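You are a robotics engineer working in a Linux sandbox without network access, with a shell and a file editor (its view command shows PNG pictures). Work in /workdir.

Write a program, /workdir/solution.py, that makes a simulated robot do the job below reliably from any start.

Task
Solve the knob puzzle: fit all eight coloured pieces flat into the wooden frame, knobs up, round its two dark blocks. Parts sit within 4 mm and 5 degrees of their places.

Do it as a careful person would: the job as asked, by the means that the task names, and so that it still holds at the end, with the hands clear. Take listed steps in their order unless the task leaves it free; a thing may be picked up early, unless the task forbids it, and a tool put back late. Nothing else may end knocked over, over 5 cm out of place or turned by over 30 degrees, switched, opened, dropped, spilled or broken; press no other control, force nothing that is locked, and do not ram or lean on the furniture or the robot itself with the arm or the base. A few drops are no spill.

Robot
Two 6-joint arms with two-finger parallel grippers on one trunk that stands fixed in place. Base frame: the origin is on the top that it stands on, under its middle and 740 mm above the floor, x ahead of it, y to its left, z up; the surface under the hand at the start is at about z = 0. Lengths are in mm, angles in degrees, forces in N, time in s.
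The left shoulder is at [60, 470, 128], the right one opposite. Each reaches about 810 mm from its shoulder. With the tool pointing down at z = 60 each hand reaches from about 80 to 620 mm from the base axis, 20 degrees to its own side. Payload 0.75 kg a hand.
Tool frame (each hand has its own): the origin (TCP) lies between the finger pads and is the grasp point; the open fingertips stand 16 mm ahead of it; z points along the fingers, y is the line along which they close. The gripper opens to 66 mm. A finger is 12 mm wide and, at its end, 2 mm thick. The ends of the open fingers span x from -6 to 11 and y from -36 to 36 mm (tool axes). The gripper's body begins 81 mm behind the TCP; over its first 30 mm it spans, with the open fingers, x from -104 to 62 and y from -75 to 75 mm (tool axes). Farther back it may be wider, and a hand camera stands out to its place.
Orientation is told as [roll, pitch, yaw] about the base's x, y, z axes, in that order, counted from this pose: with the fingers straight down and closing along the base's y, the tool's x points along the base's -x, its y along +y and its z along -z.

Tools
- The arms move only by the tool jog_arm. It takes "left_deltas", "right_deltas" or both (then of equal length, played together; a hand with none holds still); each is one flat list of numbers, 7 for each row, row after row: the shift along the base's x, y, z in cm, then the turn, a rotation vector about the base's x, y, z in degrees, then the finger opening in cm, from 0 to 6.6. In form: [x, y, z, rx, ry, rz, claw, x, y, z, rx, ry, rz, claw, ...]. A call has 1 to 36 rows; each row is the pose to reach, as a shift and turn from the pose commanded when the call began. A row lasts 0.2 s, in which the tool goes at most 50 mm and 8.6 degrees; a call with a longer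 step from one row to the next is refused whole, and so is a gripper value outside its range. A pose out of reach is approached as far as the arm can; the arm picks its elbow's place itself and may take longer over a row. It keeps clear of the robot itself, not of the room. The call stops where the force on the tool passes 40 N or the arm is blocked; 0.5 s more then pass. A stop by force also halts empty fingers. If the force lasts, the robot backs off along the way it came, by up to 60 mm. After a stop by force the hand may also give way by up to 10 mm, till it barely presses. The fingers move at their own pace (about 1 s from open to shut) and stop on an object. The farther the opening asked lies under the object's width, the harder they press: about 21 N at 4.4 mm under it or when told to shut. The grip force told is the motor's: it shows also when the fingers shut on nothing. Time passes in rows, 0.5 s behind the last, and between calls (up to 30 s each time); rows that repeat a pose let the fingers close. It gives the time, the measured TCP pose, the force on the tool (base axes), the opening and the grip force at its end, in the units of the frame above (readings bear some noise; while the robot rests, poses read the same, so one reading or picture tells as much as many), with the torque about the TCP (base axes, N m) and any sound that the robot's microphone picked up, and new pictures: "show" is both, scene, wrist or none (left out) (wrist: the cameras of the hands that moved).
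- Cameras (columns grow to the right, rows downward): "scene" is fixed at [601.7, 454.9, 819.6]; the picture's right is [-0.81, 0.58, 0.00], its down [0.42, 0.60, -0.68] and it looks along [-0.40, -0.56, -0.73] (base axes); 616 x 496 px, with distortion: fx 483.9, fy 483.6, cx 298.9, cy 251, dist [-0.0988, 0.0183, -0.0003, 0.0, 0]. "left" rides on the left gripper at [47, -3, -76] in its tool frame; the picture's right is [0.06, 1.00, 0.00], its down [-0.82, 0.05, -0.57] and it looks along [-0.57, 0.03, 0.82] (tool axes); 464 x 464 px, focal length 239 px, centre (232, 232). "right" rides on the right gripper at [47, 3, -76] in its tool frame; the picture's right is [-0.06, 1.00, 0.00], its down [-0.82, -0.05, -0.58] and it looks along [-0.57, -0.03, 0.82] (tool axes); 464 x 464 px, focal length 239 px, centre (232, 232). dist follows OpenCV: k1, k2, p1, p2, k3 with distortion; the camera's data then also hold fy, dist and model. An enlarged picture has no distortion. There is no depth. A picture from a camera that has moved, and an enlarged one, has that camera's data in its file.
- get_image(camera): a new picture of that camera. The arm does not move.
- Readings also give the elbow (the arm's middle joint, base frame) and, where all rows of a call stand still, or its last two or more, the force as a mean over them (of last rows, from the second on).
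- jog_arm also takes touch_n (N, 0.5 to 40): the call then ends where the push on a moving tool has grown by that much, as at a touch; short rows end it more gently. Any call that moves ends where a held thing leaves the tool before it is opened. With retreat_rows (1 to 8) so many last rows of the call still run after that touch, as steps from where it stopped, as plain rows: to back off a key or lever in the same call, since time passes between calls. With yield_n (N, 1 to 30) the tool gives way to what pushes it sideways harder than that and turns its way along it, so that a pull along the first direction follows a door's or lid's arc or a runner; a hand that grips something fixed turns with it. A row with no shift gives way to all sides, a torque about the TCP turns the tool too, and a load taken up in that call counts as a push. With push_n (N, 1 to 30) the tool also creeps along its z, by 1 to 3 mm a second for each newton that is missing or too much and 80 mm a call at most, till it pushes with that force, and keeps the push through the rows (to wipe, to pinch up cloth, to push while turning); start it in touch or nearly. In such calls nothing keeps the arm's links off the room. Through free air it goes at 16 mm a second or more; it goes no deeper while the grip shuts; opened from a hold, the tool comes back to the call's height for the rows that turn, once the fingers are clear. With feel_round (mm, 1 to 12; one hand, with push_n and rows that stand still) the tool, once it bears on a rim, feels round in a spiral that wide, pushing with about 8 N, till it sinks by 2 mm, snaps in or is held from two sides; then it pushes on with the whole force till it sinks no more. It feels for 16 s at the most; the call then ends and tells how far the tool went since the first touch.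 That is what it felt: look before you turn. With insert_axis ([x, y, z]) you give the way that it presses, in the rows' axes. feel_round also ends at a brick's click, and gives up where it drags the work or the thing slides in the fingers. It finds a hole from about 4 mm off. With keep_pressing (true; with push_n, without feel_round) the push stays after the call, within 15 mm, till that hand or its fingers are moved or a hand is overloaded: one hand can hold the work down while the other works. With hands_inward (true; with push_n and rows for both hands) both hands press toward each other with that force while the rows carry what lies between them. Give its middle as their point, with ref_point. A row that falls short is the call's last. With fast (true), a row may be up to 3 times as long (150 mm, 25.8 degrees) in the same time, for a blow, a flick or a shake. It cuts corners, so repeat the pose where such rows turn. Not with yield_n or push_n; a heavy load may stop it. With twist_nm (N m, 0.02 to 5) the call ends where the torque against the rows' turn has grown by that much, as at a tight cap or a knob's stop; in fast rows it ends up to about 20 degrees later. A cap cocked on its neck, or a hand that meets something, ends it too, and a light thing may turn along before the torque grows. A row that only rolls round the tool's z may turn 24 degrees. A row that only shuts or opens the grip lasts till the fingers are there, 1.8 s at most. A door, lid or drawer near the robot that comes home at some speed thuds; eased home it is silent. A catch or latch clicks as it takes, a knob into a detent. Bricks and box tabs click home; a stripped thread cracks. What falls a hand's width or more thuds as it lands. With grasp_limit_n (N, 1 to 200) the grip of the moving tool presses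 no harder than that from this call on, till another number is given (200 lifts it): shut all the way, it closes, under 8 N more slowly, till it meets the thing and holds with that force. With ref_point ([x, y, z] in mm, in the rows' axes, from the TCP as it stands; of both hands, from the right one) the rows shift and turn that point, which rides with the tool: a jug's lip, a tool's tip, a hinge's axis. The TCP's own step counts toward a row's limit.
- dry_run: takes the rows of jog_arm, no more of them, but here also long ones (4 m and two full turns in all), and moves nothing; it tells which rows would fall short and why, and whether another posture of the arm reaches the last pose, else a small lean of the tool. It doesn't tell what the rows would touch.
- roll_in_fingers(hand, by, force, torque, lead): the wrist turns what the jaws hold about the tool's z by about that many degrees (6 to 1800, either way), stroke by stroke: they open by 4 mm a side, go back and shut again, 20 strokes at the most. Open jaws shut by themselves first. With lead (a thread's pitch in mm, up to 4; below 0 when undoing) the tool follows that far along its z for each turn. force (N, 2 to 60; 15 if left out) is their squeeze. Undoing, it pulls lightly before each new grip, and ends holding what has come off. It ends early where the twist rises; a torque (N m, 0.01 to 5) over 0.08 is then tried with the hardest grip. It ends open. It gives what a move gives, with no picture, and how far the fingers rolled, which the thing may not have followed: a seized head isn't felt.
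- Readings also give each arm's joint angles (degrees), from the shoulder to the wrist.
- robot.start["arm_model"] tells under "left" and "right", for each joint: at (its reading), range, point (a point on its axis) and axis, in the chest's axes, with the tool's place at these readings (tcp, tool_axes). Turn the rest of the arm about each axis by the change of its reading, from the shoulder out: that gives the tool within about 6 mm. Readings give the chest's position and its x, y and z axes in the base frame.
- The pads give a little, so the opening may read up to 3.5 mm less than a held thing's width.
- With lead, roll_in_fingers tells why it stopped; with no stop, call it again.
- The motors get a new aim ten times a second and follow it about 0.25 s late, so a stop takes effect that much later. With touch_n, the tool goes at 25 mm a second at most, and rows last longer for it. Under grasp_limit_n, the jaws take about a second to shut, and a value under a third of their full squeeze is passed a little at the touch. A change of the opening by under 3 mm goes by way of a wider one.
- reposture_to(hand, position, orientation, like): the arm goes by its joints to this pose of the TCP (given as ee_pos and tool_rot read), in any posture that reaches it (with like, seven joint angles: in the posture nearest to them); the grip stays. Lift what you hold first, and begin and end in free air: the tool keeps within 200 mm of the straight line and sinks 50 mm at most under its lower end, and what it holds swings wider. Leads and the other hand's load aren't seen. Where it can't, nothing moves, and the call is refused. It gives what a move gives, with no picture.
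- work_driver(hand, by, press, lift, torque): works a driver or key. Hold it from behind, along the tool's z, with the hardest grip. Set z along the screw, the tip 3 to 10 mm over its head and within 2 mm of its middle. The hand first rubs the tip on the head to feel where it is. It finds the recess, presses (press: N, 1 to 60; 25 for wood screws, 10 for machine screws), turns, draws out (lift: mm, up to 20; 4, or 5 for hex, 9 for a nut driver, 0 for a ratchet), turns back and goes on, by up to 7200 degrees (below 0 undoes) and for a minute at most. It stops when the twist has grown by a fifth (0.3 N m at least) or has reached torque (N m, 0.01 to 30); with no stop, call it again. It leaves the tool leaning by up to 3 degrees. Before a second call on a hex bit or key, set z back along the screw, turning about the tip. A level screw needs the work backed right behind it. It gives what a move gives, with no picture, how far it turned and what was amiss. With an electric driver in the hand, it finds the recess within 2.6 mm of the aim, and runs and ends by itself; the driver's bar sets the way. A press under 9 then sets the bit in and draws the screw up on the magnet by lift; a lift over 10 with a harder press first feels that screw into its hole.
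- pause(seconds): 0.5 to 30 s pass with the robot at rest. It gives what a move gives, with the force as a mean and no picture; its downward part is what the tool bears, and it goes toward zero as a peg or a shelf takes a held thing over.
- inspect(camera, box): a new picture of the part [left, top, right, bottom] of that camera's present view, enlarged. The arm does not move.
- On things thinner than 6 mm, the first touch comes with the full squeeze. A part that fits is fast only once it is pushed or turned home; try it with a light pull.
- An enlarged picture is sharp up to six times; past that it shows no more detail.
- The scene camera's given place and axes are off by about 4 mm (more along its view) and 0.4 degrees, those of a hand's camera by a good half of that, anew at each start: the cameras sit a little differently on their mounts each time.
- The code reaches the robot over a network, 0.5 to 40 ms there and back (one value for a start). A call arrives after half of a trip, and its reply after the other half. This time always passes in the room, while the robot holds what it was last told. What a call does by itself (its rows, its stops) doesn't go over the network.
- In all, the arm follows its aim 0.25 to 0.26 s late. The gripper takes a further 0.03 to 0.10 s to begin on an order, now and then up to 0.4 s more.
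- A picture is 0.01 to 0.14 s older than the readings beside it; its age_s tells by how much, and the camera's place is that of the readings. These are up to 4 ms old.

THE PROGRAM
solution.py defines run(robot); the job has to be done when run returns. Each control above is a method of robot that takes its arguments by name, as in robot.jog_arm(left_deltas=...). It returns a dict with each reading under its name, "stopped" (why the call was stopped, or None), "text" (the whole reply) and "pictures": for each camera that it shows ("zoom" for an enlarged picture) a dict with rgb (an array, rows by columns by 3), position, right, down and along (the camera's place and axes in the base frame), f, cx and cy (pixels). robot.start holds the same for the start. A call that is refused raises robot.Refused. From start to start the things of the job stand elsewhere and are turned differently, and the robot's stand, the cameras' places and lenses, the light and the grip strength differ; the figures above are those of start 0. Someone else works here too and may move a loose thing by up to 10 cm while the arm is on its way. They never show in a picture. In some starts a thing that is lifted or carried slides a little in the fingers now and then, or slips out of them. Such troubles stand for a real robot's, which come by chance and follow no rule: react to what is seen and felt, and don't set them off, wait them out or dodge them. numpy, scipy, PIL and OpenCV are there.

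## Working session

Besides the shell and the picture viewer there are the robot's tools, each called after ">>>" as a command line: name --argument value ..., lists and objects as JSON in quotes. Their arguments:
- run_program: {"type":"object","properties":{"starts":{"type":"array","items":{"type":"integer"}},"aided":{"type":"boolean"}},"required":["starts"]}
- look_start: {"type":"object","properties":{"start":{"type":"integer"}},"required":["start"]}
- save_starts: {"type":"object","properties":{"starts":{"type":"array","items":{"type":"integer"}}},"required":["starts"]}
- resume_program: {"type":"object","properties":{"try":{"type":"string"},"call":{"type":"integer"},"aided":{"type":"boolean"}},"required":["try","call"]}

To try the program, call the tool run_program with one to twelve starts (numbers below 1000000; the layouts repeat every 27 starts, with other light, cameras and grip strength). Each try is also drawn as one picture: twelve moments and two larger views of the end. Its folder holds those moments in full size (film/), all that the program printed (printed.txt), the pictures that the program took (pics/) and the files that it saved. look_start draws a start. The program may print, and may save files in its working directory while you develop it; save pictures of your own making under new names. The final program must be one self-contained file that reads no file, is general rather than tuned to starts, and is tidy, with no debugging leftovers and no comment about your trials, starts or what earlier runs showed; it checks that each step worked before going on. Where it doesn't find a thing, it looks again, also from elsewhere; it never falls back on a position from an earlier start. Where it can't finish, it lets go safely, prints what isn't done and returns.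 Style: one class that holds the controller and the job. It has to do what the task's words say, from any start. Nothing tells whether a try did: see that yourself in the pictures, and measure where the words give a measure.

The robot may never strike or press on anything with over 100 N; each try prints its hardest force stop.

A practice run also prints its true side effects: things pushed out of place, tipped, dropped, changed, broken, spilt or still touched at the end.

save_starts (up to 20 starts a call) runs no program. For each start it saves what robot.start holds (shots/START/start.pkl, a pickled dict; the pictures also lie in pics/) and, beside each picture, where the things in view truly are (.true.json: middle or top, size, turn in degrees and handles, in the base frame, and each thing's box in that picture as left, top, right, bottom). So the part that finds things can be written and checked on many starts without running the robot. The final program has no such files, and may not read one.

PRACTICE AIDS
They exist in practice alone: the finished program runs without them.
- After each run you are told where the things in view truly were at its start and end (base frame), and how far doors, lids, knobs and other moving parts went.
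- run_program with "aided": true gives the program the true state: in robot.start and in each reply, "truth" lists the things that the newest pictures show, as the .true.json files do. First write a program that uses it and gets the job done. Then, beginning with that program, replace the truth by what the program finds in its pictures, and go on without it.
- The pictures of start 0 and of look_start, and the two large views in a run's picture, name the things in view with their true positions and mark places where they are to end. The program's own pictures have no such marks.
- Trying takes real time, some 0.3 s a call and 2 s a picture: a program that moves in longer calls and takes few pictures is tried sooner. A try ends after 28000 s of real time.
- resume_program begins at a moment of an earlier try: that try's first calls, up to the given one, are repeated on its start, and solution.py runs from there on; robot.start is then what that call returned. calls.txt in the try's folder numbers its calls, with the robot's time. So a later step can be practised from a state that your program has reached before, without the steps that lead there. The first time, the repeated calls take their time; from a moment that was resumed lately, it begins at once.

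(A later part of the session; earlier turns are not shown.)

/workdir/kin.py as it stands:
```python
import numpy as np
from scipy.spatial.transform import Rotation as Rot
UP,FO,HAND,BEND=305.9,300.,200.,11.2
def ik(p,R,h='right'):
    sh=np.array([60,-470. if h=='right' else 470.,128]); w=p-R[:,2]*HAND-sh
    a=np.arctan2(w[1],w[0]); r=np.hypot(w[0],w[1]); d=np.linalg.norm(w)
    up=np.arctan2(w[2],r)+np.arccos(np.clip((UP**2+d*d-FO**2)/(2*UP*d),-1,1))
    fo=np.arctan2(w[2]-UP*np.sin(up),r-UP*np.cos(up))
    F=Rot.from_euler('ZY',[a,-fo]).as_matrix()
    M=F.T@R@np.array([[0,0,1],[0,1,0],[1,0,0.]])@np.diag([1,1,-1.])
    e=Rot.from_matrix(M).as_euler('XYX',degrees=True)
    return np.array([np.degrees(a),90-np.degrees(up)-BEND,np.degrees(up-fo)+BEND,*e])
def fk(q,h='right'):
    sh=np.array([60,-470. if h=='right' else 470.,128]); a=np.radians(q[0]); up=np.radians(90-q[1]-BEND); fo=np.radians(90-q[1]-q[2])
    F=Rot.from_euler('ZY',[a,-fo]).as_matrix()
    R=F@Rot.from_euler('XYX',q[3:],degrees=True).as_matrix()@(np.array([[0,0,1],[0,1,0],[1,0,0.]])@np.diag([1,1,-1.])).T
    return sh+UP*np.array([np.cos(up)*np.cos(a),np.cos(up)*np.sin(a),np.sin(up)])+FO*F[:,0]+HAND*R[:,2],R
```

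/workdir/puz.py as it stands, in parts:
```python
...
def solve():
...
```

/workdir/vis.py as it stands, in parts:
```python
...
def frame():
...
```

View /workdir/pics/a.png

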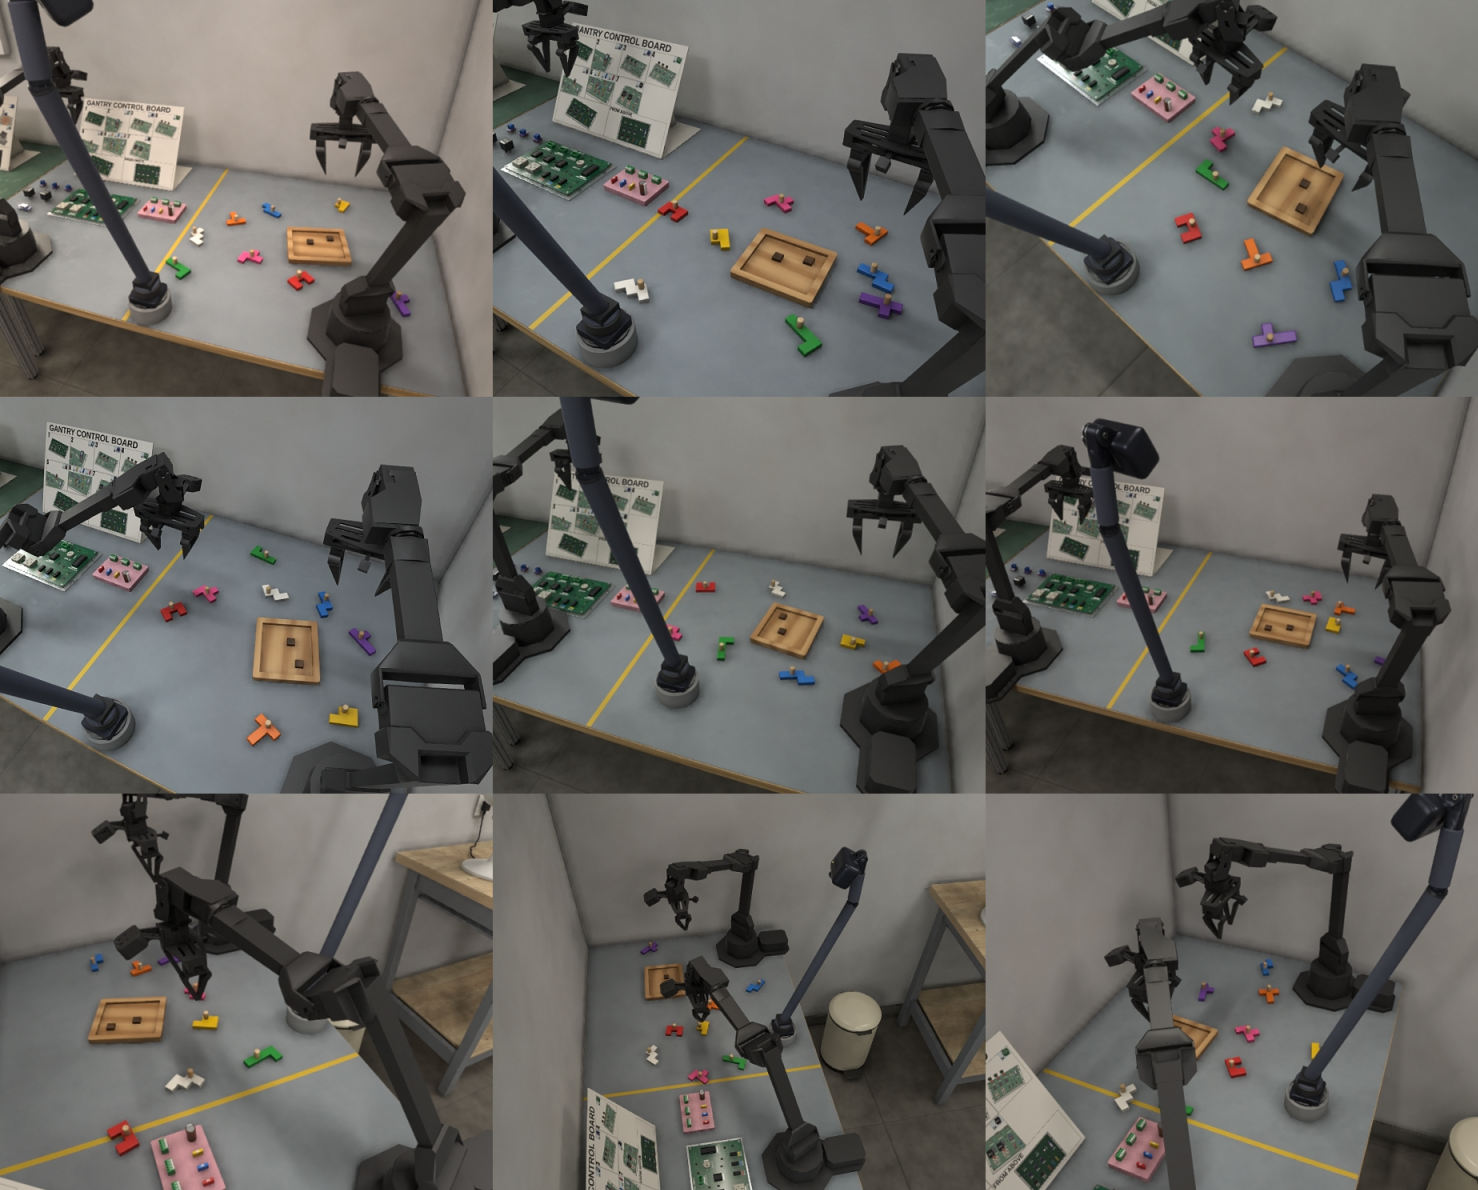

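```bash
cd /workdir && rm -f cal.pkl && mkdir -p src && cat > src/a_head.py <<'E'
"""Fit the eight pieces of a knob puzzle into their wooden frame.

Lengths are in mm, angles in degrees, and poses are 4 x 4 matrices in the base frame.
A piece's origin lies in its underside below the knob, the frame's in the middle of its underside.
"""
import itertools
from types import SimpleNamespace

import cv2
import numpy as np
from numpy.linalg import inv, norm
from scipy.spatial.transform import Rotation

# The only tiling of the frame, seen from above. Capitals mark the cells that carry a knob.
TILING = """
    purple orange ORANGE orange blue   yellow yellow
    PURPLE purple orange blue   blue   YELLOW yellow
    purple white  orange BLUE   pink   pink   yellow
    purple WHITE  white  blue   block  PINK   pink
    green  block  white  white  red    pink   red
    green  green  GREEN  green  red    RED    red
"""
PIECES = ("red", "pink", "yellow", "blue", "orange", "purple", "white", "green")
CELL = 20.0
PIECE_HALF, PIECE_TOP, BEVEL = 9.5, 12.0, 1.5
KNOB_RADIUS, KNOB_TOP = 6.5, 32.0
FRAME_OUTER, FRAME_INNER = (85.7, 75.7), (70.6, 60.6)
FRAME_FLOOR, FRAME_TOP, BLOCK_HALF = 8.0, 18.0, 9.6

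# Hue, hue tolerance, least and greatest saturation, with the table's colour taken as grey.
TINTS = {
    "red": (2.4, 9, 0.45, 2), "orange": (20, 6, 0.63, 2), "yellow": (43, 7, 0.6, 2),
    "green": (123, 35, 0.22, 2), "blue": (214, 25, 0.25, 2), "purple": (276, 25, 0.22, 2),
    "pink": (343, 10, 0.35, 2), "frame": (29.5, 8, 0.28, 0.66),
}

SHOULDERS = {"left": np.array([60.0, 470.0, 128.0]), "right": np.array([60.0, -470.0, 128.0])}
UPPER_ARM, FOREARM, HAND_LENGTH, ELBOW_BEND = 305.9, 300.0, 200.0, 11.2
JOINT_LOW = np.array([-110, -95, 10, -100, 12, -170])
JOINT_HIGH = np.array([110, 66, 172, 100, 122, 170])
TOOL_DOWN = np.diag([-1.0, 1.0, -1.0, 1.0])
PAD_X, TIP_Z, TIP_CORNER = 3.0, 16.0, (7.9, 0.5)
WIDE, NARROW, SHUT = 6.6, 3.2, 0.0

# Outermost points of the gripper's body and of its two cameras, in tool axes.
HAND_POINTS = np.array([(x, side * y, z) for side in (-1, 1) for x, y, z in (
    (18, 75, -80), (-18, 75, -80), (18, 75, -104), (-18, 75, -104), (56, 15, -66), (64, 15, -85),
    (-60, 20, -110), (-100, 26, -96), (-118, 26, -120), (-100, 26, -145), (40, 35, -200), (-40, 35, -200))])

CARRY_HEIGHT = 58.0
TRAVEL_HEIGHT = 105.0


def pose(position=(0, 0, 0), turn=(0, 0, 0)):
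    """The pose with this position and this rotation vector."""
    result = np.eye(4)
    result[:3, :3] = cv2.Rodrigues(np.radians(np.array(turn, float)))[0]
    result[:3, 3] = position
    return result


def lying(x, y, yaw, z=0.0):
    return pose((x, y, z), (0, 0, yaw))


def raised(place, height):
    return pose((0, 0, height)) @ place


def turned(place, turn, about):
    """The pose after a turn about a point, both in the base frame."""
    return pose(about, turn) @ pose(-np.asarray(about, float)) @ place


def apply(place, points):
    return np.asarray(points, float) @ place[:3, :3].T + place[:3, 3]


def turn_of(place):
    return Rotation.from_matrix(place[:3, :3]).as_rotvec(degrees=True)


def yaw_of(place):
    return np.degrees(np.arctan2(place[1, 0] - place[0, 1], place[0, 0] + place[1, 1]))


def tilt_of(place):
    return np.degrees(np.arccos(np.clip(place[2, 2], -1, 1)))


def levelled(place):
    return lying(*place[:2, 3], yaw_of(place), place[2, 3])


def wrap(angle):
    return (angle + 180) % 360 - 180


def ramp(value):
    """A soft step from 0 to 1 round zero."""
    return np.clip(value + 0.5, 0, 1)

E
cat > src/b_models.py <<'E'

class KnobPuzzle:
    """The arms' controller, the vision and the job. A step that fails raises RuntimeError."""

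    def __init__(self, robot):
        self.robot = robot
        self.arms = {hand: self.new_arm(hand) for hand in SHOULDERS}
        self.read(robot.start)
        for hand, arm in self.arms.items():
            arm.aim = pose(robot.start[hand + "_ee_pos"]) @ TOOL_DOWN
        self.models = {name: self.piece_model(name) for name in PIECES}
        self.models["frame"] = self.frame_model()
        self.table_colours = {}
        self.walls = {}
        self.places = {}
        self.seated = {}

    # ------------------------------------------------------------------ shapes

    @staticmethod
    def cells_of(word):
        """The middles, in the frame, of the tiling's cells that bear this word."""
        rows = [row.split() for row in TILING.strip().splitlines()]
        return [(CELL * (i - 3), CELL * (2.5 - j))
                for j, row in enumerate(rows) for i, entry in enumerate(row) if entry == word]

    @staticmethod
    def rectangle(middle, half, margin):
        """Points along the sides of a rectangle, short of its corners, and their outward normals."""
        points, normals = [], []
        for axis, sign in itertools.product((0, 1), (-1, 1)):
            normal, length = sign * np.eye(2)[axis], half[1 - axis] - margin
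            for along in np.linspace(-length, length, int(length) + 1):
                points.append(middle + half[axis] * normal + along * np.eye(2)[1 - axis])
                normals.append(normal)
        return np.array(points), np.array(normals)

    def piece_model(self, name):
        """A piece as cells, as boxes that block the view, and as edges with their side's profile."""
        knob = self.cells_of(name.upper())[0]
        cells = np.array([knob] + self.cells_of(name)) - knob
        points, normals = [], []
        for cell in cells:
            point, normal = self.rectangle(cell, (PIECE_HALF, PIECE_HALF), 2.0)
            outer = norm((cell + CELL * normal)[:, None] - cells, axis=2).min(1) > 1
            points.append(point[outer])
            normals.append(normal[outer])
        boxes = [[(*(np.minimum(a, b) - PIECE_HALF), 0), (*(np.maximum(a, b) + PIECE_HALF), PIECE_TOP - BEVEL / 2)]
                 for a, b in itertools.combinations(cells, 2) if norm(a - b) < CELL + 1]
        profile = np.array([(0, 0), (0, PIECE_TOP - BEVEL), (-BEVEL, PIECE_TOP)])
        return SimpleNamespace(
            cells=cells, boxes=np.array(boxes), knob=True, top=PIECE_TOP, slot=pose((*knob, FRAME_FLOOR)),
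            middle=(cells.min(0) + cells.max(0)) / 2, radius=45.0,
            edges=[(name, np.vstack(points), np.vstack(normals), profile)])

    def frame_model(self):
        (ox, oy), (ix, iy), top = FRAME_OUTER, FRAME_INNER, FRAME_TOP - BEVEL / 2
        boxes = [[(-ox, -oy, 0), (-ix, oy, top)], [(ix, -oy, 0), (ox, oy, top)],
                 [(-ox, -oy, 0), (ox, -iy, top)], [(-ox, iy, 0), (ox, oy, top)]]
        brim = [(0, FRAME_TOP - BEVEL), (-BEVEL, FRAME_TOP)]
        points, normals = self.rectangle(np.zeros(2), FRAME_INNER, 4)
        edges = [("frame", *self.rectangle(np.zeros(2), FRAME_OUTER, 9),
                  np.array([(0, 0), (0, FRAME_TOP - 0.6), (-0.6, FRAME_TOP)])),
                 ("rim", points, -normals, np.array(brim))]
        for cell in np.array(self.cells_of("block")):
            boxes.append([(*(cell - BLOCK_HALF), FRAME_FLOOR), (*(cell + BLOCK_HALF), top)])
            edges.append(("block", *self.rectangle(cell, (BLOCK_HALF, BLOCK_HALF), 2.5),
                          np.array([(0, FRAME_FLOOR)] + brim)))
        return SimpleNamespace(boxes=np.array(boxes), knob=False, top=FRAME_TOP, edges=edges,
                               middle=np.zeros(2), radius=112.0)

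E
cat > src/c_arm.py <<'E'
    # ------------------------------------------------------------------ arms

    @staticmethod
    def new_arm(hand):
        """An arm's state: offset corrects its joint readings, bias and drag its friction model."""
        side = 1 if hand == "right" else -1
        mount = pose((47, 2.8 * side, -76))
        mount[:3, :3] = Rotation.from_matrix(
            [[-0.06 * side, -0.817, -0.574], [0.998, -0.049 * side, -0.034 * side], [0, -0.575, 0.818]]).as_matrix()
        return SimpleNamespace(mount=mount, mount_known=False, offset=np.zeros(6), tilt_doubt=2.5,
                               bias=np.zeros(6), drag=np.zeros(6), claw=WIDE, held=None, grip=None)

    @staticmethod
    def joints_for(hand, tool):
        """The six joint angles that put the tool at this pose."""
        x, y, z = tool[:3, 3] - HAND_LENGTH * tool[:3, 2] - SHOULDERS[hand]
        azimuth, out, span = np.arctan2(y, x), np.hypot(x, y), norm((x, y, z))
        upper = np.arctan2(z, out) + np.arccos(
            np.clip((UPPER_ARM ** 2 + span ** 2 - FOREARM ** 2) / (2 * UPPER_ARM * span), -1, 1))
        fore = np.arctan2(z - UPPER_ARM * np.sin(upper), out - UPPER_ARM * np.cos(upper))
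        forearm = pose(turn=(0, 0, np.degrees(azimuth))) @ pose(turn=(0, -np.degrees(fore), 0))
        wrist = (forearm.T @ tool @ pose(turn=(0, -90, 0)))[:3, :3]
        angles = np.degrees([azimuth, np.pi / 2 - upper, upper - fore, np.arctan2(wrist[1, 0], -wrist[2, 0]),
                             np.arccos(np.clip(wrist[0, 0], -1, 1)), np.arctan2(wrist[0, 1], wrist[0, 2])])
        return angles + (0, -ELBOW_BEND, ELBOW_BEND, 0, 0, 0)

    @staticmethod
    def tool_for(hand, joints):
        """The tool's pose at these joint angles."""
        return (pose(SHOULDERS[hand], (0, 0, joints[0])) @ pose(turn=(0, joints[1] + ELBOW_BEND - 90, 0))
                @ pose((UPPER_ARM, 0, 0), (0, joints[2] - ELBOW_BEND, 0)) @ pose(turn=(joints[3], 0, 0))
                @ pose((FOREARM, 0, 0), (0, joints[4], 0)) @ pose(turn=(joints[5], 0, 0))
                @ pose((HAND_LENGTH, 0, 0), (0, 90, 0)))

    def read(self, reply):
        for hand, arm in self.arms.items():
            if hand + "_ee_pos" in reply:
                tool = pose(reply[hand + "_ee_pos"])
                tool[:3, :3] = Rotation.from_euler("xyz", reply[hand + "_tool_rot"], degrees=True).as_matrix()
                arm.joints = self.joints_for(hand, tool @ TOOL_DOWN)
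                arm.opening = reply[hand + "_opening"]

    def tool(self, hand):
        arm = self.arms[hand]
        return self.tool_for(hand, arm.joints + arm.offset)

    def rows(self, hand, aims):
        """Commanded poses as the flat list that jog_arm takes."""
        arm = self.arms[hand]
        return [float(value) for aim in aims
                for value in (*(aim - arm.aim)[:3, 3] / 10, *turn_of(aim @ inv(arm.aim)), arm.claw)]

    def send(self, hand, aims):
        """Command these poses one after the other, in rows that are short enough."""
        arm, steps = self.arms[hand], []
        for start, end in zip([arm.aim] + aims, aims):
            shift, turn = (end - start)[:3, 3], turn_of(end @ inv(start))
            count = int(max(norm(shift) / 48, norm(turn) / 8.4)) + 1
            steps += [pose(shift * part) @ turned(start, turn * part, start[:3, 3])
                      for part in np.arange(1, count + 1) / count]
        while steps:
            count = 1
            while count < min(len(steps), 36) and norm(turn_of(steps[count] @ inv(arm.aim))) < 165:
                count += 1
            reply = self.robot.jog_arm(**{hand + "_deltas": self.rows(hand, steps[:count])})
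            self.read(reply)
            arm.aim, steps = steps[count - 1], steps[count:]
            if reply["stopped"]:
                arm.aim = self.tool_for(hand, arm.joints + self.lead(hand, arm.joints, 0))
                raise RuntimeError(f"the {hand} arm was stopped: {reply['stopped']}")

    def lead(self, hand, joints, way):
        """How far the command must lead the joints to move them one way (1, -1) or to hold them (0)."""
        arm = self.arms[hand]
        stretch = (norm((self.tool_for(hand, joints)[:3, 3] - SHOULDERS[hand])[:2]) - 230) / 340
        sag = np.array([0, -1.25 * stretch, 0, 0, -0.9, 0])
        friction = np.array([0.25, 0.35 + 0.45 * stretch, 0.45, 0.17, 0.2, 0.27])
        return sag + arm.bias + way * friction * (1 + arm.drag)

    def follow(self, hand, path, learn=True):
        """Lead the joints along a path against their friction, and learn from where they stop."""
        arm = self.arms[hand]
        path = np.array(path) - arm.offset
        ways = np.clip(np.diff(np.vstack([arm.joints, path]), axis=0) * len(path) / 0.05, -1, 1)
        aims = [self.tool_for(hand, joints + self.lead(hand, joints, way)) for joints, way in zip(path, ways)]
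        goal, way = path[-1], ways[-1]
        rest = self.lead(hand, goal, 0)
        self.send(hand, aims + aims[-1:] * 2 + [self.tool_for(hand, goal + rest)])
        if learn:
            miss = np.clip(goal - arm.joints, -1, 1)
            friction = (self.lead(hand, goal, 1) - rest) / (1 + arm.drag)
            arm.bias += 0.5 * miss
            arm.drag = np.clip(arm.drag + 0.3 * miss * way / friction, -0.7, 1.5)

    def set_claw(self, hand, claw):
        arm = self.arms[hand]
        arm.claw = claw
        self.send(hand, [arm.aim] * 2)

    def leg(self, hand, start, end, step, arc=False):
        """Poses from start to end, straight or round the shoulder, turning as the wrist's range allows."""
        first, last = self.joints_for(hand, start), self.joints_for(hand, end)
        spin = (last - first) @ (1, 0, 0, 0, 0, -1)
        spin += wrap(yaw_of(end @ inv(start)) - spin)
        swing = turn_of(pose(turn=(0, 0, -spin)) @ end @ inv(start))
        shift = (end - start)[:3, 3]
        count = int(1.5 * max(norm(shift) / step, np.hypot(spin, norm(swing)) / 7)) + 1
        a, b = (complex(*(place[:3, 3] - SHOULDERS[hand])[:2]) for place in (start, end))
        poses = []
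        for part in (1 - np.cos(np.pi * np.arange(1, count + 1) / count)) / 2:
            place = pose(turn=(0, 0, spin * part)) @ pose(turn=swing * part) @ start
            place[:3, 3] = start[:3, 3] + shift * part
            if arc:
                point = a * (b / a) ** part
                place[:2, 3] = SHOULDERS[hand][:2] + (point.real, point.imag)
            poses.append(place)
        return poses

    def move(self, hand, goal, step=12.0, learn=True):
        """Go straight to a pose."""
        self.follow(hand, [self.joints_for(hand, place) for place in self.leg(hand, self.tool(hand), goal, step)], learn)

    def error(self, hand, goal, point):
        """The shift of a point of the tool, and the turn, that are missing to the goal."""
        tool = self.tool(hand)
        return np.r_[apply(goal, point) - apply(tool, point), turn_of(goal @ inv(tool))]

    def trim(self, hand, goal, point, learn=True):
        """Correct a small error in plan with the wrist alone, whose joints stick least. False if too large."""
        arm = self.arms[hand]
        joints, tool = arm.joints + arm.offset, self.tool(hand)
        nudged = [self.tool_for(hand, joints + change) for change in np.eye(6)[3:]]
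        effect = np.array([self.error(hand, place, point) for place in nudged]).T
        error = self.error(hand, goal, point)
        change = np.linalg.solve(effect[[0, 1, 5]], error[[0, 1, 5]])
        left = error - effect @ change
        if abs(left[2]) > 1.5 or norm(left[3:5]) > 1.0:
            return False
        self.follow(hand, [joints + np.r_[0, 0, 0, change]], learn)
        return True

    def settle(self, hand, goal, point, tolerance):
        """Bring a point of the tool to within the tolerance of its goal, in plan and in yaw."""
        for _ in range(10):
            error = self.error(hand, goal, point)
            if (norm(error[:2]) < tolerance and abs(error[5]) < tolerance
                    and abs(error[2]) < 1 + tolerance and norm(error[3:5]) < 1 + tolerance):
                return True
            if not self.trim(hand, goal, point):
                self.move(hand, goal)
        return False

E
python3 - <<'E'
import sys; sys.path.insert(0,'/workdir')
src=''.join(open(f'/workdir/src/{f}.py').read() for f in ('a_head','b_models','c_arm'))
exec(src)
import kin,pickle,time
K=KnobPuzzle
for q in ([20,10,80,5,100,30],[-30,40,40,-20,60,-150]):
    p,R=kin.fk(np.array(q,float)); T=K.tool_for('right',np.array(q,float)); print(abs(T[:3,3]-p).max(),abs(T[:3,:3]-R).max(),K.joints_for('right',T))
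t=time.time()
for i in range(1000): K.joints_for('right',T)
print(time.time()-t)
k=K(SimpleNamespace(start=pickle.load(open('shots/0/start.pkl','rb'))))
print(k.arms['right'].joints,k.arms['left'].joints,k.models['white'].cells,k.models['white'].slot[:3,3],len(k.models['white'].edges[0][1]))
E
```

```text
5.684341886080802e-14 3.3306690738754696e-16 [ 20.  10.  80.   5. 100.  30.]
1.1368683772161603e-13 3.3306690738754696e-16 [ -30.   40.   40.  -20.   60. -150.]
0.0540616512298584
[ 2.31544898e+01 -2.63618860e+00  8.25822587e+01 -7.37812066e-02
  1.01169598e+02  2.28365387e+01] [-6.44502908e+01  4.46458876e+01  2.36748151e+01 -1.08518316e-02
  1.12797275e+02 -6.39500345e+01] [[  0.   0.]
 [  0.  20.]
 [ 20.   0.]
 [ 20. -20.]
 [ 40. -20.]] [-40. -10.   8.] 96
```

```bash
cd /workdir && cat > probe_motion.py <<'E'
import pickle
exec(''.join(open(f'/workdir/src/{f}.py').read() for f in ('a_head','b_models','c_arm')))
np.set_printoptions(suppress=True,linewidth=200,precision=2)
class P(KnobPuzzle):
    log=[]; tag=''
    def follow(s,hand,path,learn=True):
        a=s.arms[hand]; q0=a.joints.copy(); b,d=a.bias.copy(),a.drag.copy()
        super().follow(hand,path,learn)
        g=path[-1]-a.offset; prev=path[-2]-a.offset if len(path)>1 else q0
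        way=np.clip((g-prev)*len(path)/.05,-1,1); b2,d2=a.bias,a.drag; a.bias,a.drag=b,d
        s.log.append(dict(tag=s.tag,q0=q0,goal=g,q=a.joints.copy(),way=way,lead=s.lead(hand,g,way),rest=s.lead(hand,g,0),n=len(path),bias=b,drag=d)); a.bias,a.drag=b2,d2
def run(robot):
    k=P(robot); h='right'; rng=np.random.default_rng(1)
    k.tag='park'; k.move('left',pose((260,400,240))@TOOL_DOWN,30)
    pt=np.array([3,0,32.])
    for i in range(12):
        r=rng.uniform(260,560); az=rng.uniform(20,55); j7=rng.uniform(-160,160)
        base=lying(60+r*np.cos(np.radians(az)),-470+r*np.sin(np.radians(az)),az-j7,100)@TOOL_DOWN
        k.tag='long'; k.move(h,raised(pose(rng.normal(size=3)*3)@base,30),28)
        print(f'r {r:.0f} j7 {j7:.0f}')
        for z in (22,8,0):
            n=len(k.log); k.tag='step'; g=raised(pose((*rng.normal(size=2)*.7,0))@base,z); k.move(h,g,8); e0=k.error(h,g,pt)
            k.tag='settle'; ok=k.settle(h,g,pt,.3 if z==0 else 1); print('  z',z,e0,ok,len(k.log)-n,k.error(h,g,pt))
        out=[]
        for z in (-2,-4,-6,-8):
            k.tag='down'; g2=raised(g,z); k.move(h,g2); out.append(k.error(h,g2,pt)[[0,1,2,5]])
        print('  down',*out); print('  bias',k.arms[h].bias,'drag',k.arms[h].drag)
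        k.tag='up'; k.move(h,raised(base,30))
    pickle.dump(k.log,open('log.pkl','wb'))
E
cat > solution.py <<'E'
import sys; sys.path.insert(0,'/workdir')
from probe_motion import run
E
```

```text
(no output)
```

>>> run_program --starts '[1,18]' --aided true

```text
start 1: the program ran to its end; ended at 371 s after 215 calls; force stops 0; side effects: none; picture: runs/012_start1/film.png
truly, at the start (base frame, mm): wooden puzzle frame middle [191.0, -211.0, 9.0], turned 90.0 degrees; red puzzle piece middle [475.0, -17.0, 16.0], turned 68.0 degrees; blue puzzle piece middle [420.0, -450.0, 16.0], turned 63.0 degrees; yellow puzzle piece middle [516.0, -262.0, 16.0], turned -87.0 degrees; green puzzle piece middle [403.0, -113.0, 16.0], turned 1.0 degrees; orange puzzle piece middle [338.0, -244.0, 16.0], turned 158.0 degrees; pink puzzle piece middle [546.0, -138.0, 16.0], turned 108.0 degrees; purple puzzle piece middle [242.0, -506.0, 16.0], turned -26.0 degrees; white puzzle piece middle [251.0, 107.0, 16.0], turned -164.0 degrees; control board leaflet middle [614.0, 490.0, 133.0], turned -90.0 degrees; red fuse middle [361.0, 303.0, 19.0], turned -90.0 degrees; green terminal block middle [413.0, 297.0, 20.0], turned -90.0 degrees; purple stepper driver middle [415.0, 649.0, 12.0], turned -180.0 degrees; blue fuse middle [361.0, 275.0, 19.0], turned -90.0 degrees; green terminal block middle [413.0, 255.0, 20.0], turned -90.0 degrees; black relay middle [335.0, 680.0, 18.0], turned -96.0 degrees
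truly, at the end (base frame, mm): wooden puzzle frame middle [191.0, -211.0, 9.0], turned 90.0 degrees; red puzzle piece middle [475.0, -17.0, 16.0], turned 68.0 degrees; blue puzzle piece middle [420.0, -450.0, 16.0], turned 63.0 degrees; yellow puzzle piece middle [516.0, -262.0, 16.0], turned -87.0 degrees; green puzzle piece middle [403.0, -113.0, 16.0], turned 1.0 degrees; orange puzzle piece middle [338.0, -244.0, 16.0], turned 158.0 degrees; pink puzzle piece middle [546.0, -138.0, 16.0], turned 108.0 degrees; purple puzzle piece middle [242.0, -506.0, 16.0], turned -26.0 degrees; white puzzle piece middle [251.0, 107.0, 16.0], turned -164.0 degrees; red fuse middle [361.0, 303.0, 19.0], turned -90.0 degrees; blue fuse middle [361.0, 275.0, 19.0], turned -90.0 degrees; green terminal block middle [413.0, 297.0, 20.0], turned -90.0 degrees; yellow fuse middle [361.0, 247.0, 19.0], turned -90.0 degrees; brown capacitor middle [361.0, 211.0, 29.0], turned -90.0 degrees; pink parts holder middle [385.0, 255.0, 8.0], turned -90.0 degrees; green terminal block middle [413.0, 255.0, 20.0], turned -90.0 degrees
 -0.51 -0.  ]
  bias [ 0.05  0.11  0.16 -0.14 -0.08  0.22] drag [-0.18 -0.07 -0.29 -0.62  0.23  0.07]
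r 279 j7 -107
  z 22 [ 0.21 -0.23 -0.41 -0.01  0.22  0.25] True 1 [ 0.21 -0.23 -0.41 -0.01  0.22  0.25]
  z 8 [ 1.17  0.73  1.    0.23 -0.21  0.05] True 2 [ 0.13 -0.65  0.7  -0.09  0.04  0.05]
  z 0 [-0.9   1.61  0.49  0.04  0.09 -0.25] False 11 [-0.84  0.43 -0.01 -0.14  0.17  0.15]
  down [ 0.6  -0.83 -0.29 -0.15] [-1.09 -0.36 -1.21 -0.05] [0.95 0.89 1.   0.05] [-0.22  0.15  0.2  -0.05]
  bias [ 0.04  0.17  0.09  0.1  -0.33  0.2 ] drag [-0.29  0.03 -0.38 -0.58 -0.46 -0.28]
r 450 j7 72
  z 22 [-2.19  0.46 -0.5  -0.23  0.19  0.22] True 2 [ 0.46  0.44 -0.62 -0.1  -0.44  0.12]
  z 8 [-0.7  -1.17 -0.51 -0.3   0.11  0.02] True 2 [-0.01  0.34 -0.5   0.08 -0.06  0.02]
  z 0 [ 0.53  0.31  1.2   0.08 -0.06  0.02] False 11 [ 0.12 -0.34  0.81 -0.02  0.14 -0.08]
  down [-0.48 -0.74  0.41 -0.08] [ 0.3  -0.33 -0.4  -0.08] [ 0.83  0.22 -0.3  -0.08] [1.07 0.69 0.7  0.02]
  bias [-0.12  0.06  0.21  0.06 -0.36  0.16] drag [ 0.01 -0.11 -0.26 -0.01  0.51  0.25]
r 333 j7 -137
  z 22 [ 0.65  0.26 -0.31 -0.05  0.22  0.07] True 1 [ 0.65  0.26 -0.31 -0.05  0.22  0.07]
  z 8 [-0.88 -0.42 -0.51 -0.05  0.22 -0.03] True 1 [-0.88 -0.42 -0.51 -0.05  0.22 -0.03]
  z 0 [ 1.18 -0.4   0.22 -0.07 -0.29  0.07] False 11 [ 0.41  0.55 -0.1   0.17 -0.15  0.27]
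  down [-1.51 -0.92 -0.51  0.27] [-0.45  0.35  0.3  -0.03] [ 1.09  0.78  1.71 -0.03] [ 0.47  0.45 -0.41 -0.03]
  bias [-0.08  0.18  0.03  0.09 -0.14 -0.06] drag [-0.31  0.01 -0.48 -0.68 -0.7  -0.39]
r 512 j7 -43
  z 22 [-0.77 -1.69  0.81 -0.1   0.1  -0.18] True 2 [-0.46 -0.42  0.59  0.2   0.1   0.02]
  z 8 [ 1.91  1.26  0.78  0.29 -0.41  0.03] True 4 [-0.08 -0.51  1.21 -0.2   0.1   0.02]
  z 0 [-0.29  0.73 -2.2   0.    0.2   0.02] True 5 [-0.03  0.27  0.11 -0.1   0.1   0.02]
  down [-0.17  0.28  0.39  0.12] [-0.69 -0.52 -0.7   0.02] [ 2.16  1.75 -0.12  0.13] [-1.08 -1.38  0.21  0.12]
  bias [-0.15  0.08  0.1   0.17  0.14 -0.24] drag [-0.23  0.01 -0.56 -0.46  0.88  0.02]
r 492 j7 83
  z 22 [ 1.85  0.42 -0.31  0.13 -0.34 -0.08] True 2 [-0.64  0.05 -0.58  0.01  0.36  0.02]
  z 8 [-0.9   0.52 -0.09  0.12  0.16 -0.08] True 4 [-0.41 -0.04 -0.5  -0.    0.   -0.08]
  z 0 [-0.16  0.88  1.39 -0.03 -0.22  0.02] True 8 [ 0.1   0.27  0.98 -0.23 -0.33  0.02]
  down [-1.02  0.23  0.61 -0.08] [-0.82  0.23  0.01 -0.08] [ 0.93  0.76  0.39 -0.08] [-0.33  0.02 -0.79  0.22]
  bias [ 0.01 -0.    0.33  0.06 -0.23  0.04] drag [-0.09  0.02 -0.46 -0.3   0.88 -0.29]

start 18: the program ran to its end; ended at 379 s after 217 calls; force stops 0; side effects: none; picture: runs/012_start18/film.png
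truly, at the start (base frame, mm): wooden puzzle frame middle [367.0, -206.0, 9.0], turned -164.0 degrees; red puzzle piece middle [148.0, 98.0, 16.0], turned -71.0 degrees; blue puzzle piece middle [400.0, -402.0, 16.0], turned -26.0 degrees; yellow puzzle piece middle [149.0, -244.0, 16.0], turned 83.0 degrees; green puzzle piece middle [224.0, -107.0, 16.0], turned -84.0 degrees; orange puzzle piece middle [260.0, -489.0, 16.0], turned -41.0 degrees; pink puzzle piece middle [143.0, -98.0, 16.0], turned -31.0 degrees; purple puzzle piece middle [221.0, -360.0, 16.0], turned -59.0 degrees; white puzzle piece middle [333.0, 33.0, 16.0], turned -163.0 degrees; control board leaflet middle [514.0, 490.0, 133.0], turned -90.0 degrees; green terminal block middle [313.0, 297.0, 20.0], turned -90.0 degrees; purple stepper driver middle [315.0, 649.0, 12.0], turned -180.0 degrees; red fuse middle [261.0, 303.0, 19.0], turned -90.0 degrees; green terminal block middle [313.0, 255.0, 20.0], turned -90.0 degrees; blue fuse middle [261.0, 275.0, 19.0], turned -90.0 degrees; pink parts holder middle [285.0, 255.0, 8.0], turned -90.0 degrees
truly, at the end (base frame, mm): wooden puzzle frame middle [367.0, -206.0, 9.0], turned -164.0 degrees; blue puzzle piece middle [400.0, -402.0, 16.0], turned -26.0 degrees; yellow puzzle piece middle [149.0, -244.0, 16.0], turned 83.0 degrees; green puzzle piece middle [224.0, -107.0, 16.0], turned -84.0 degrees; orange puzzle piece middle [260.0, -489.0, 16.0], turned -41.0 degrees; pink puzzle piece middle [143.0, -98.0, 16.0], turned -31.0 degrees; purple puzzle piece middle [221.0, -360.0, 16.0], turned -59.0 degrees; white puzzle piece middle [333.0, 33.0, 16.0], turned -163.0 degrees; red fuse middle [261.0, 303.0, 19.0], turned -90.0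 degrees; green terminal block middle [313.0, 297.0, 20.0], turned -90.0 degrees; blue fuse middle [261.0, 275.0, 19.0], turned -90.0 degrees; yellow fuse middle [261.0, 247.0, 19.0], turned -90.0 degrees; green terminal block middle [313.0, 255.0, 20.0], turned -90.0 degrees; pink parts holder middle [285.0, 255.0, 8.0], turned -90.0 degrees; brown capacitor middle [261.0, 211.0, 29.0], turned -90.0 degrees; green terminal block middle [313.0, 213.0, 20.0], turned -90.0 degrees
0.  ] [-0.6   0.12  0.7   0.1 ]
  bias [ 0.05 -0.12 -0.04  0.12  0.18  0.07] drag [ 0.39  0.02 -0.36 -0.34  0.87  0.14]
r 279 j7 -107
  z 22 [ 0.45 -0.68  0.49 -0.05  0.13 -0.15] True 1 [ 0.45 -0.68  0.49 -0.05  0.13 -0.15]
  z 8 [-1.07 -1.05  0.3  -0.09  0.04  0.15] True 2 [ 0.56  0.37  0.41  0.15 -0.4  -0.25]
  z 0 [ 0.28  1.06  0.6   0.09 -0.04  0.05] False 11 [-0.1   0.72 -0.01  0.04  0.09 -0.05]
  down [-0.48 -1.12 -0.7   0.15] [0.18 0.86 0.3  0.15] [ 0.61 -0.92 -0.29  0.05] [0.43 1.08 0.39 0.05]
  bias [-0.13 -0.09  0.07  0.2   0.02 -0.1 ] drag [ 0.27  0.13 -0.27 -0.7  -0.44 -0.39]
r 450 j7 72
  z 22 [-1.17 -0.37 -0.81 -0.14 -0.02 -0.18] True 3 [ 0.47 -0.05 -0.92 -0.09 -0.44 -0.18]
  z 8 [ 1.03  1.09  0.1   0.16 -0.13 -0.08] True 2 [-0.35 -0.44 -0.4  -0.23  0.19  0.22]
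  z 0 [-0.74 -0.96 -0.31 -0.22  0.05  0.22] False 11 [ 0.85 -0.1  -1.02 -0.11 -0.3   0.12]
  down [-0.25  0.4   0.41  0.02] [-0.95  0.3  -0.09  0.02] [2.03 1.09 0.78 0.02] [ 1.   -0.48  0.79  0.12]
  bias [ 0.02 -0.42  0.28 -0.26 -0.13  0.12] drag [ 0.18  0.21 -0.37 -0.64  0.02 -0.61]
r 333 j7 -137
  z 22 [-0.02  0.23  0.4   0.1  -0.02 -0.13] True 1 [-0.02  0.23  0.4   0.1  -0.02 -0.13]
  z 8 [-0.11 -0.38 -0.91  0.02  0.1  -0.03] True 1 [-0.11 -0.38 -0.91  0.02  0.1  -0.03]
  z 0 [ 1.06  0.82  0.81  0.14 -0.24 -0.03] False 11 [-0.35 -0.4  -0.11 -0.07  0.12 -0.03]
  down [-0.4  -0.29 -1.11 -0.03] [-0.85  0.21  0.49  0.17] [-0.41  0.29  1.21  0.07] [-0.48  0.05 -0.4   0.07]
  bias [-0.03 -0.28  0.32  0.06  0.19 -0.02] drag [ 0.3  -0.13 -0.19 -0.14 -0.56 -0.56]
r 512 j7 -43
  z 22 [ 2.07 -0.52 -0.31  0.19 -0.31  0.22] True 3 [-0.28  0.7  -0.52  0.41  0.29 -0.08]
  z 8 [-0.61 -0.01 -3.29 -0.2   0.01  0.32] True 3 [ 0.04  0.1  -1.   -0.   -0.1   0.12]
  z 0 [ 0.02 -0.07 -0.4   0.   -0.    0.02] True 1 [ 0.02 -0.07 -0.4   0.   -0.    0.02]
  down [1.14 1.14 2.39 0.02] [ 0.01 -0.18  0.21  0.02] [-0.07  0.58 -0.61  0.02] [0.94 0.94 1.99 0.02]
  bias [-0.05 -0.43  0.58  0.13 -0.25 -0.13] drag [ 0.18 -0.   -0.41 -0.58 -0.69 -0.6 ]
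r 492 j7 83
  z 22 [ 0.64 -0.27 -0.71 -0.22  0.03 -0.08] True 1 [ 0.64 -0.27 -0.71 -0.22  0.03 -0.08]
  z 8 [ 0.32  1.3   0.1   0.08 -0.06  0.02] True 3 [-0.49 -0.46 -0.11 -0.38  0.15  0.02]
  z 0 [ 0.5   0.41  1.49  0.02 -0.14  0.02] False 11 [-0.18 -0.    0.3   0.    0.    0.02]
  down [0.28 0.19 2.6  0.02] [ 0.16 -0.44  0.39  0.12] [0.48 0.69 0.6  0.02] [ 0.08  0.28 -0.3   0.12]
  bias [ 0.06 -0.44  0.49 -0.05 -0.22  0.  ] drag [ 0.44  0.04 -0.54 -0.66 -0.07 -0.19]
```

```bash
cd /workdir && cat > t7.py <<'E'
import pickle,numpy as np,sys
np.set_printoptions(suppress=True,linewidth=200,precision=2)
L=pickle.load(open('runs/012_start18/log.pkl','rb'))
for l in L[20:52]:
    print(l['tag'][:4],l['n'],'want',l['goal']-l['q0'],'miss',l['goal']-l['q'],'lead',(l['lead'])[3:],'rest',l['rest'][3:5])
E
python3 t7.py
```

```text
long 13 want [-5.98 -9.76 13.2  -0.09 -3.48 50.58] miss [ 0.08  0.16 -0.16  0.05  0.1   0.1 ] lead [ 0.09 -0.84  0.12] rest [ 0.1 -0.7]
step 2 want [ 0.33  0.28  1.12  0.05 -1.31  0.34] miss [ 0.14  0.24 -0.14 -0.09 -0.05  0.2 ] lead [ 0.18 -0.76  0.2 ] rest [ 0.13 -0.66]
sett 1 want [ 0.    0.    0.    0.13 -0.22 -0.02] miss [-0.03  0.01 -0.02  0.04 -0.17 -0.12] lead [ 0.13 -0.81  0.08] rest [ 0.08 -0.68]
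step 3 want [ 0.04  1.27  1.41 -0.19 -2.58  0.04] miss [-0.03 -0.18  0.33 -0.1  -0.11 -0.17] lead [ 0.04 -0.94  0.23] rest [ 0.1  -0.77]
sett 1 want [ 0.    0.    0.   -0.15  0.35 -0.11] miss [ 0.01  0.04 -0.03 -0.01 -0.07 -0.06] lead [-0.04 -0.61 -0.18] rest [ 0.05 -0.82]
step 2 want [-0.04  0.68  0.9   0.04 -1.94 -0.13] miss [-0.03  0.11 -0.37  0.1   0.22 -0.14] lead [ 0.13 -1.04 -0.23] rest [ 0.05 -0.85]
sett 1 want [ 0.    0.    0.    0.05 -0.32 -0.09] miss [-0.01 -0.03  0.08 -0.09 -0.19  0.36] lead [ 0.22 -0.87 -0.34] rest [ 0.1  -0.75]
sett 1 want [ 0.    0.    0.   -0.11 -0.08  0.37] miss [ 0.03  0.01 -0.06 -0.01  0.15 -0.04] lead [-0.04 -1.02  0.23] rest [ 0.05 -0.84]
down 1 want [-0.01  0.24 -0.13  0.05  0.2  -0.1 ] miss [-0.05 -0.14  0.06  0.05 -0.05 -0.14] lead [ 0.14 -0.63 -0.06] rest [ 0.04 -0.77]
down 1 want [-0.05  0.01  0.28  0.05 -0.42 -0.14] miss [0.02 0.03 0.15 0.   0.05 0.04] lead [ 0.17 -0.91 -0.17] rest [ 0.07 -0.79]
down 1 want [ 0.02  0.19  0.36  0.   -0.32  0.04] miss [-0.05  0.19 -0.17 -0.05  0.11 -0.  ] lead [ 0.07 -0.88  0.15] rest [ 0.07 -0.77]
down 1 want [-0.05  0.35  0.04 -0.05 -0.26 -0.  ] miss [ 0.01  0.07 -0.07  0.1  -0.04 -0.  ] lead [-0.06 -0.79  0.01] rest [ 0.04 -0.72]
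up 5 want [ 0.04 -2.8  -4.18  0.1   6.94  0.03] miss [-0.11 -0.09 -0.17 -0.05 -0.05 -0.16] lead [ 0.17 -0.65  0.08] rest [ 0.09 -0.74]
long 17 want [ -2.19  40.39 -63.86  -0.05  23.16  76.15] miss [ 0.02 -0.64  1.04 -0.1  -0.37  0.24] lead [ 0.01 -0.7   0.07] rest [ 0.07 -0.76]
step 2 want [-0.29 -0.53  2.49 -0.1  -1.93 -0.07] miss [ 0.11 -0.43  0.56  0.08 -0.25  0.24] lead [-0.08 -1.01 -0.16] rest [ 0.02 -0.95]
sett 1 want [0.   0.   0.   0.35 0.2  0.15] miss [ 0.01 -0.03  0.13 -0.06 -0.32 -0.07] lead [ 0.13 -0.94  0.31] rest [ 0.06 -1.07]
step 3 want [ 0.42 -0.5   3.43 -0.33 -3.47  0.32] miss [ 0.12  0.19 -0.11 -0.17  0.06  0.04] lead [-0.03 -1.29  0.26] rest [ 0.03 -1.23]
step 2 want [-0.    0.15  1.51 -0.17 -1.51 -0.08] miss [ 0.    0.06  0.36  0.11  0.08 -0.07] lead [-0.16 -1.27  0.03] rest [-0.06 -1.21]
sett 1 want [ 0.    0.06  0.36  0.11  0.08 -0.07] miss [-0.01  0.07 -1.05 -0.06  0.28 -0.08] lead [ 0.07 -1.11 -0.03] rest [-0.   -1.17]
sett 1 want [-0.01  0.07 -1.05 -0.06  0.28 -0.08] miss [-0.04  0.04 -0.18  0.1   0.12  0.18] lead [-0.09 -0.89 -0.09] rest [-0.03 -1.03]
down 1 want [-0.04  0.05  0.18  0.1  -0.25  0.18] miss [-0.02  0.04  0.08 -0.05  0.1   0.11] lead [ 0.07 -1.15  0.3 ] rest [ 0.02 -0.97]
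down 1 want [-0.02  0.06  0.43 -0.05 -0.27  0.11] miss [-0.06  0.11 -0.37  0.03 -0.05 -0.24] lead [-0.06 -1.07  0.38] rest [-0.01 -0.92]
down 1 want [-0.06  0.13 -0.02  0.03 -0.42 -0.24] miss [-0.02 -0.08  0.06  0.02  0.11 -0.2 ] lead [ 0.03 -1.11  0.03] rest [ 0.   -0.95]
down 1 want [-0.02 -0.05  0.4   0.02 -0.25 -0.2 ] miss [-0.02  0.16  0.33 -0.04  0.24  0.11] lead [ 0.04 -1.02 -0.13] rest [ 0.01 -0.89]
up 5 want [-0.02  0.2  -7.01 -0.04  7.53  0.11] miss [-0.06 -0.04  0.68  0.1  -0.67 -0.03] lead [-0.02 -0.71  0.17] rest [-0.   -0.77]
long 31 want [  -9.79  -30.16   50.73    0.1   -20.59 -153.7 ] miss [-0.04  0.19 -0.42  0.05  0.45 -0.28] lead [ 0.04 -1.17 -0.05] rest [ 0.05 -1.11]
step 2 want [ 0.33  0.76 -0.06  0.05 -0.48  0.09] miss [-0.02  0.23 -0.17 -0.01  0.08  0.15] lead [ 0.12 -0.94  0.1 ] rest [ 0.07 -0.88]
step 3 want [ 0.06  1.09  1.37 -0.01 -2.32  0.24] miss [ 0.01 -0.01 -0.19  0.16  0.07  0.04] lead [ 0.06 -0.9   0.22] rest [ 0.07 -0.84]
sett 1 want [ 0.    0.    0.    0.19 -0.2   0.02] miss [ 0.01 -0.07  0.1   0.07  0.25  0.06] lead [ 0.2  -0.86  0.09] rest [ 0.15 -0.8 ]
sett 1 want [0.   0.   0.   0.08 0.38 0.05] miss [ 0.03  0.05 -0.09 -0.01 -0.15 -0.09] lead [ 0.25 -0.62  0.28] rest [ 0.18 -0.68]
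sett 1 want [ 0.    0.    0.    0.05 -0.27 -0.14] miss [-0.03  0.03 -0.04  0.03  0.03  0.14] lead [ 0.24 -0.82 -0.22] rest [ 0.17 -0.76]
step 2 want [-0.02  0.46  0.71 -0.08 -1.11  0.18] miss [-0.01  0.1  -0.03 -0.23 -0.02 -0.06] lead [ 0.11 -0.8   0.25] rest [ 0.19 -0.74]
```

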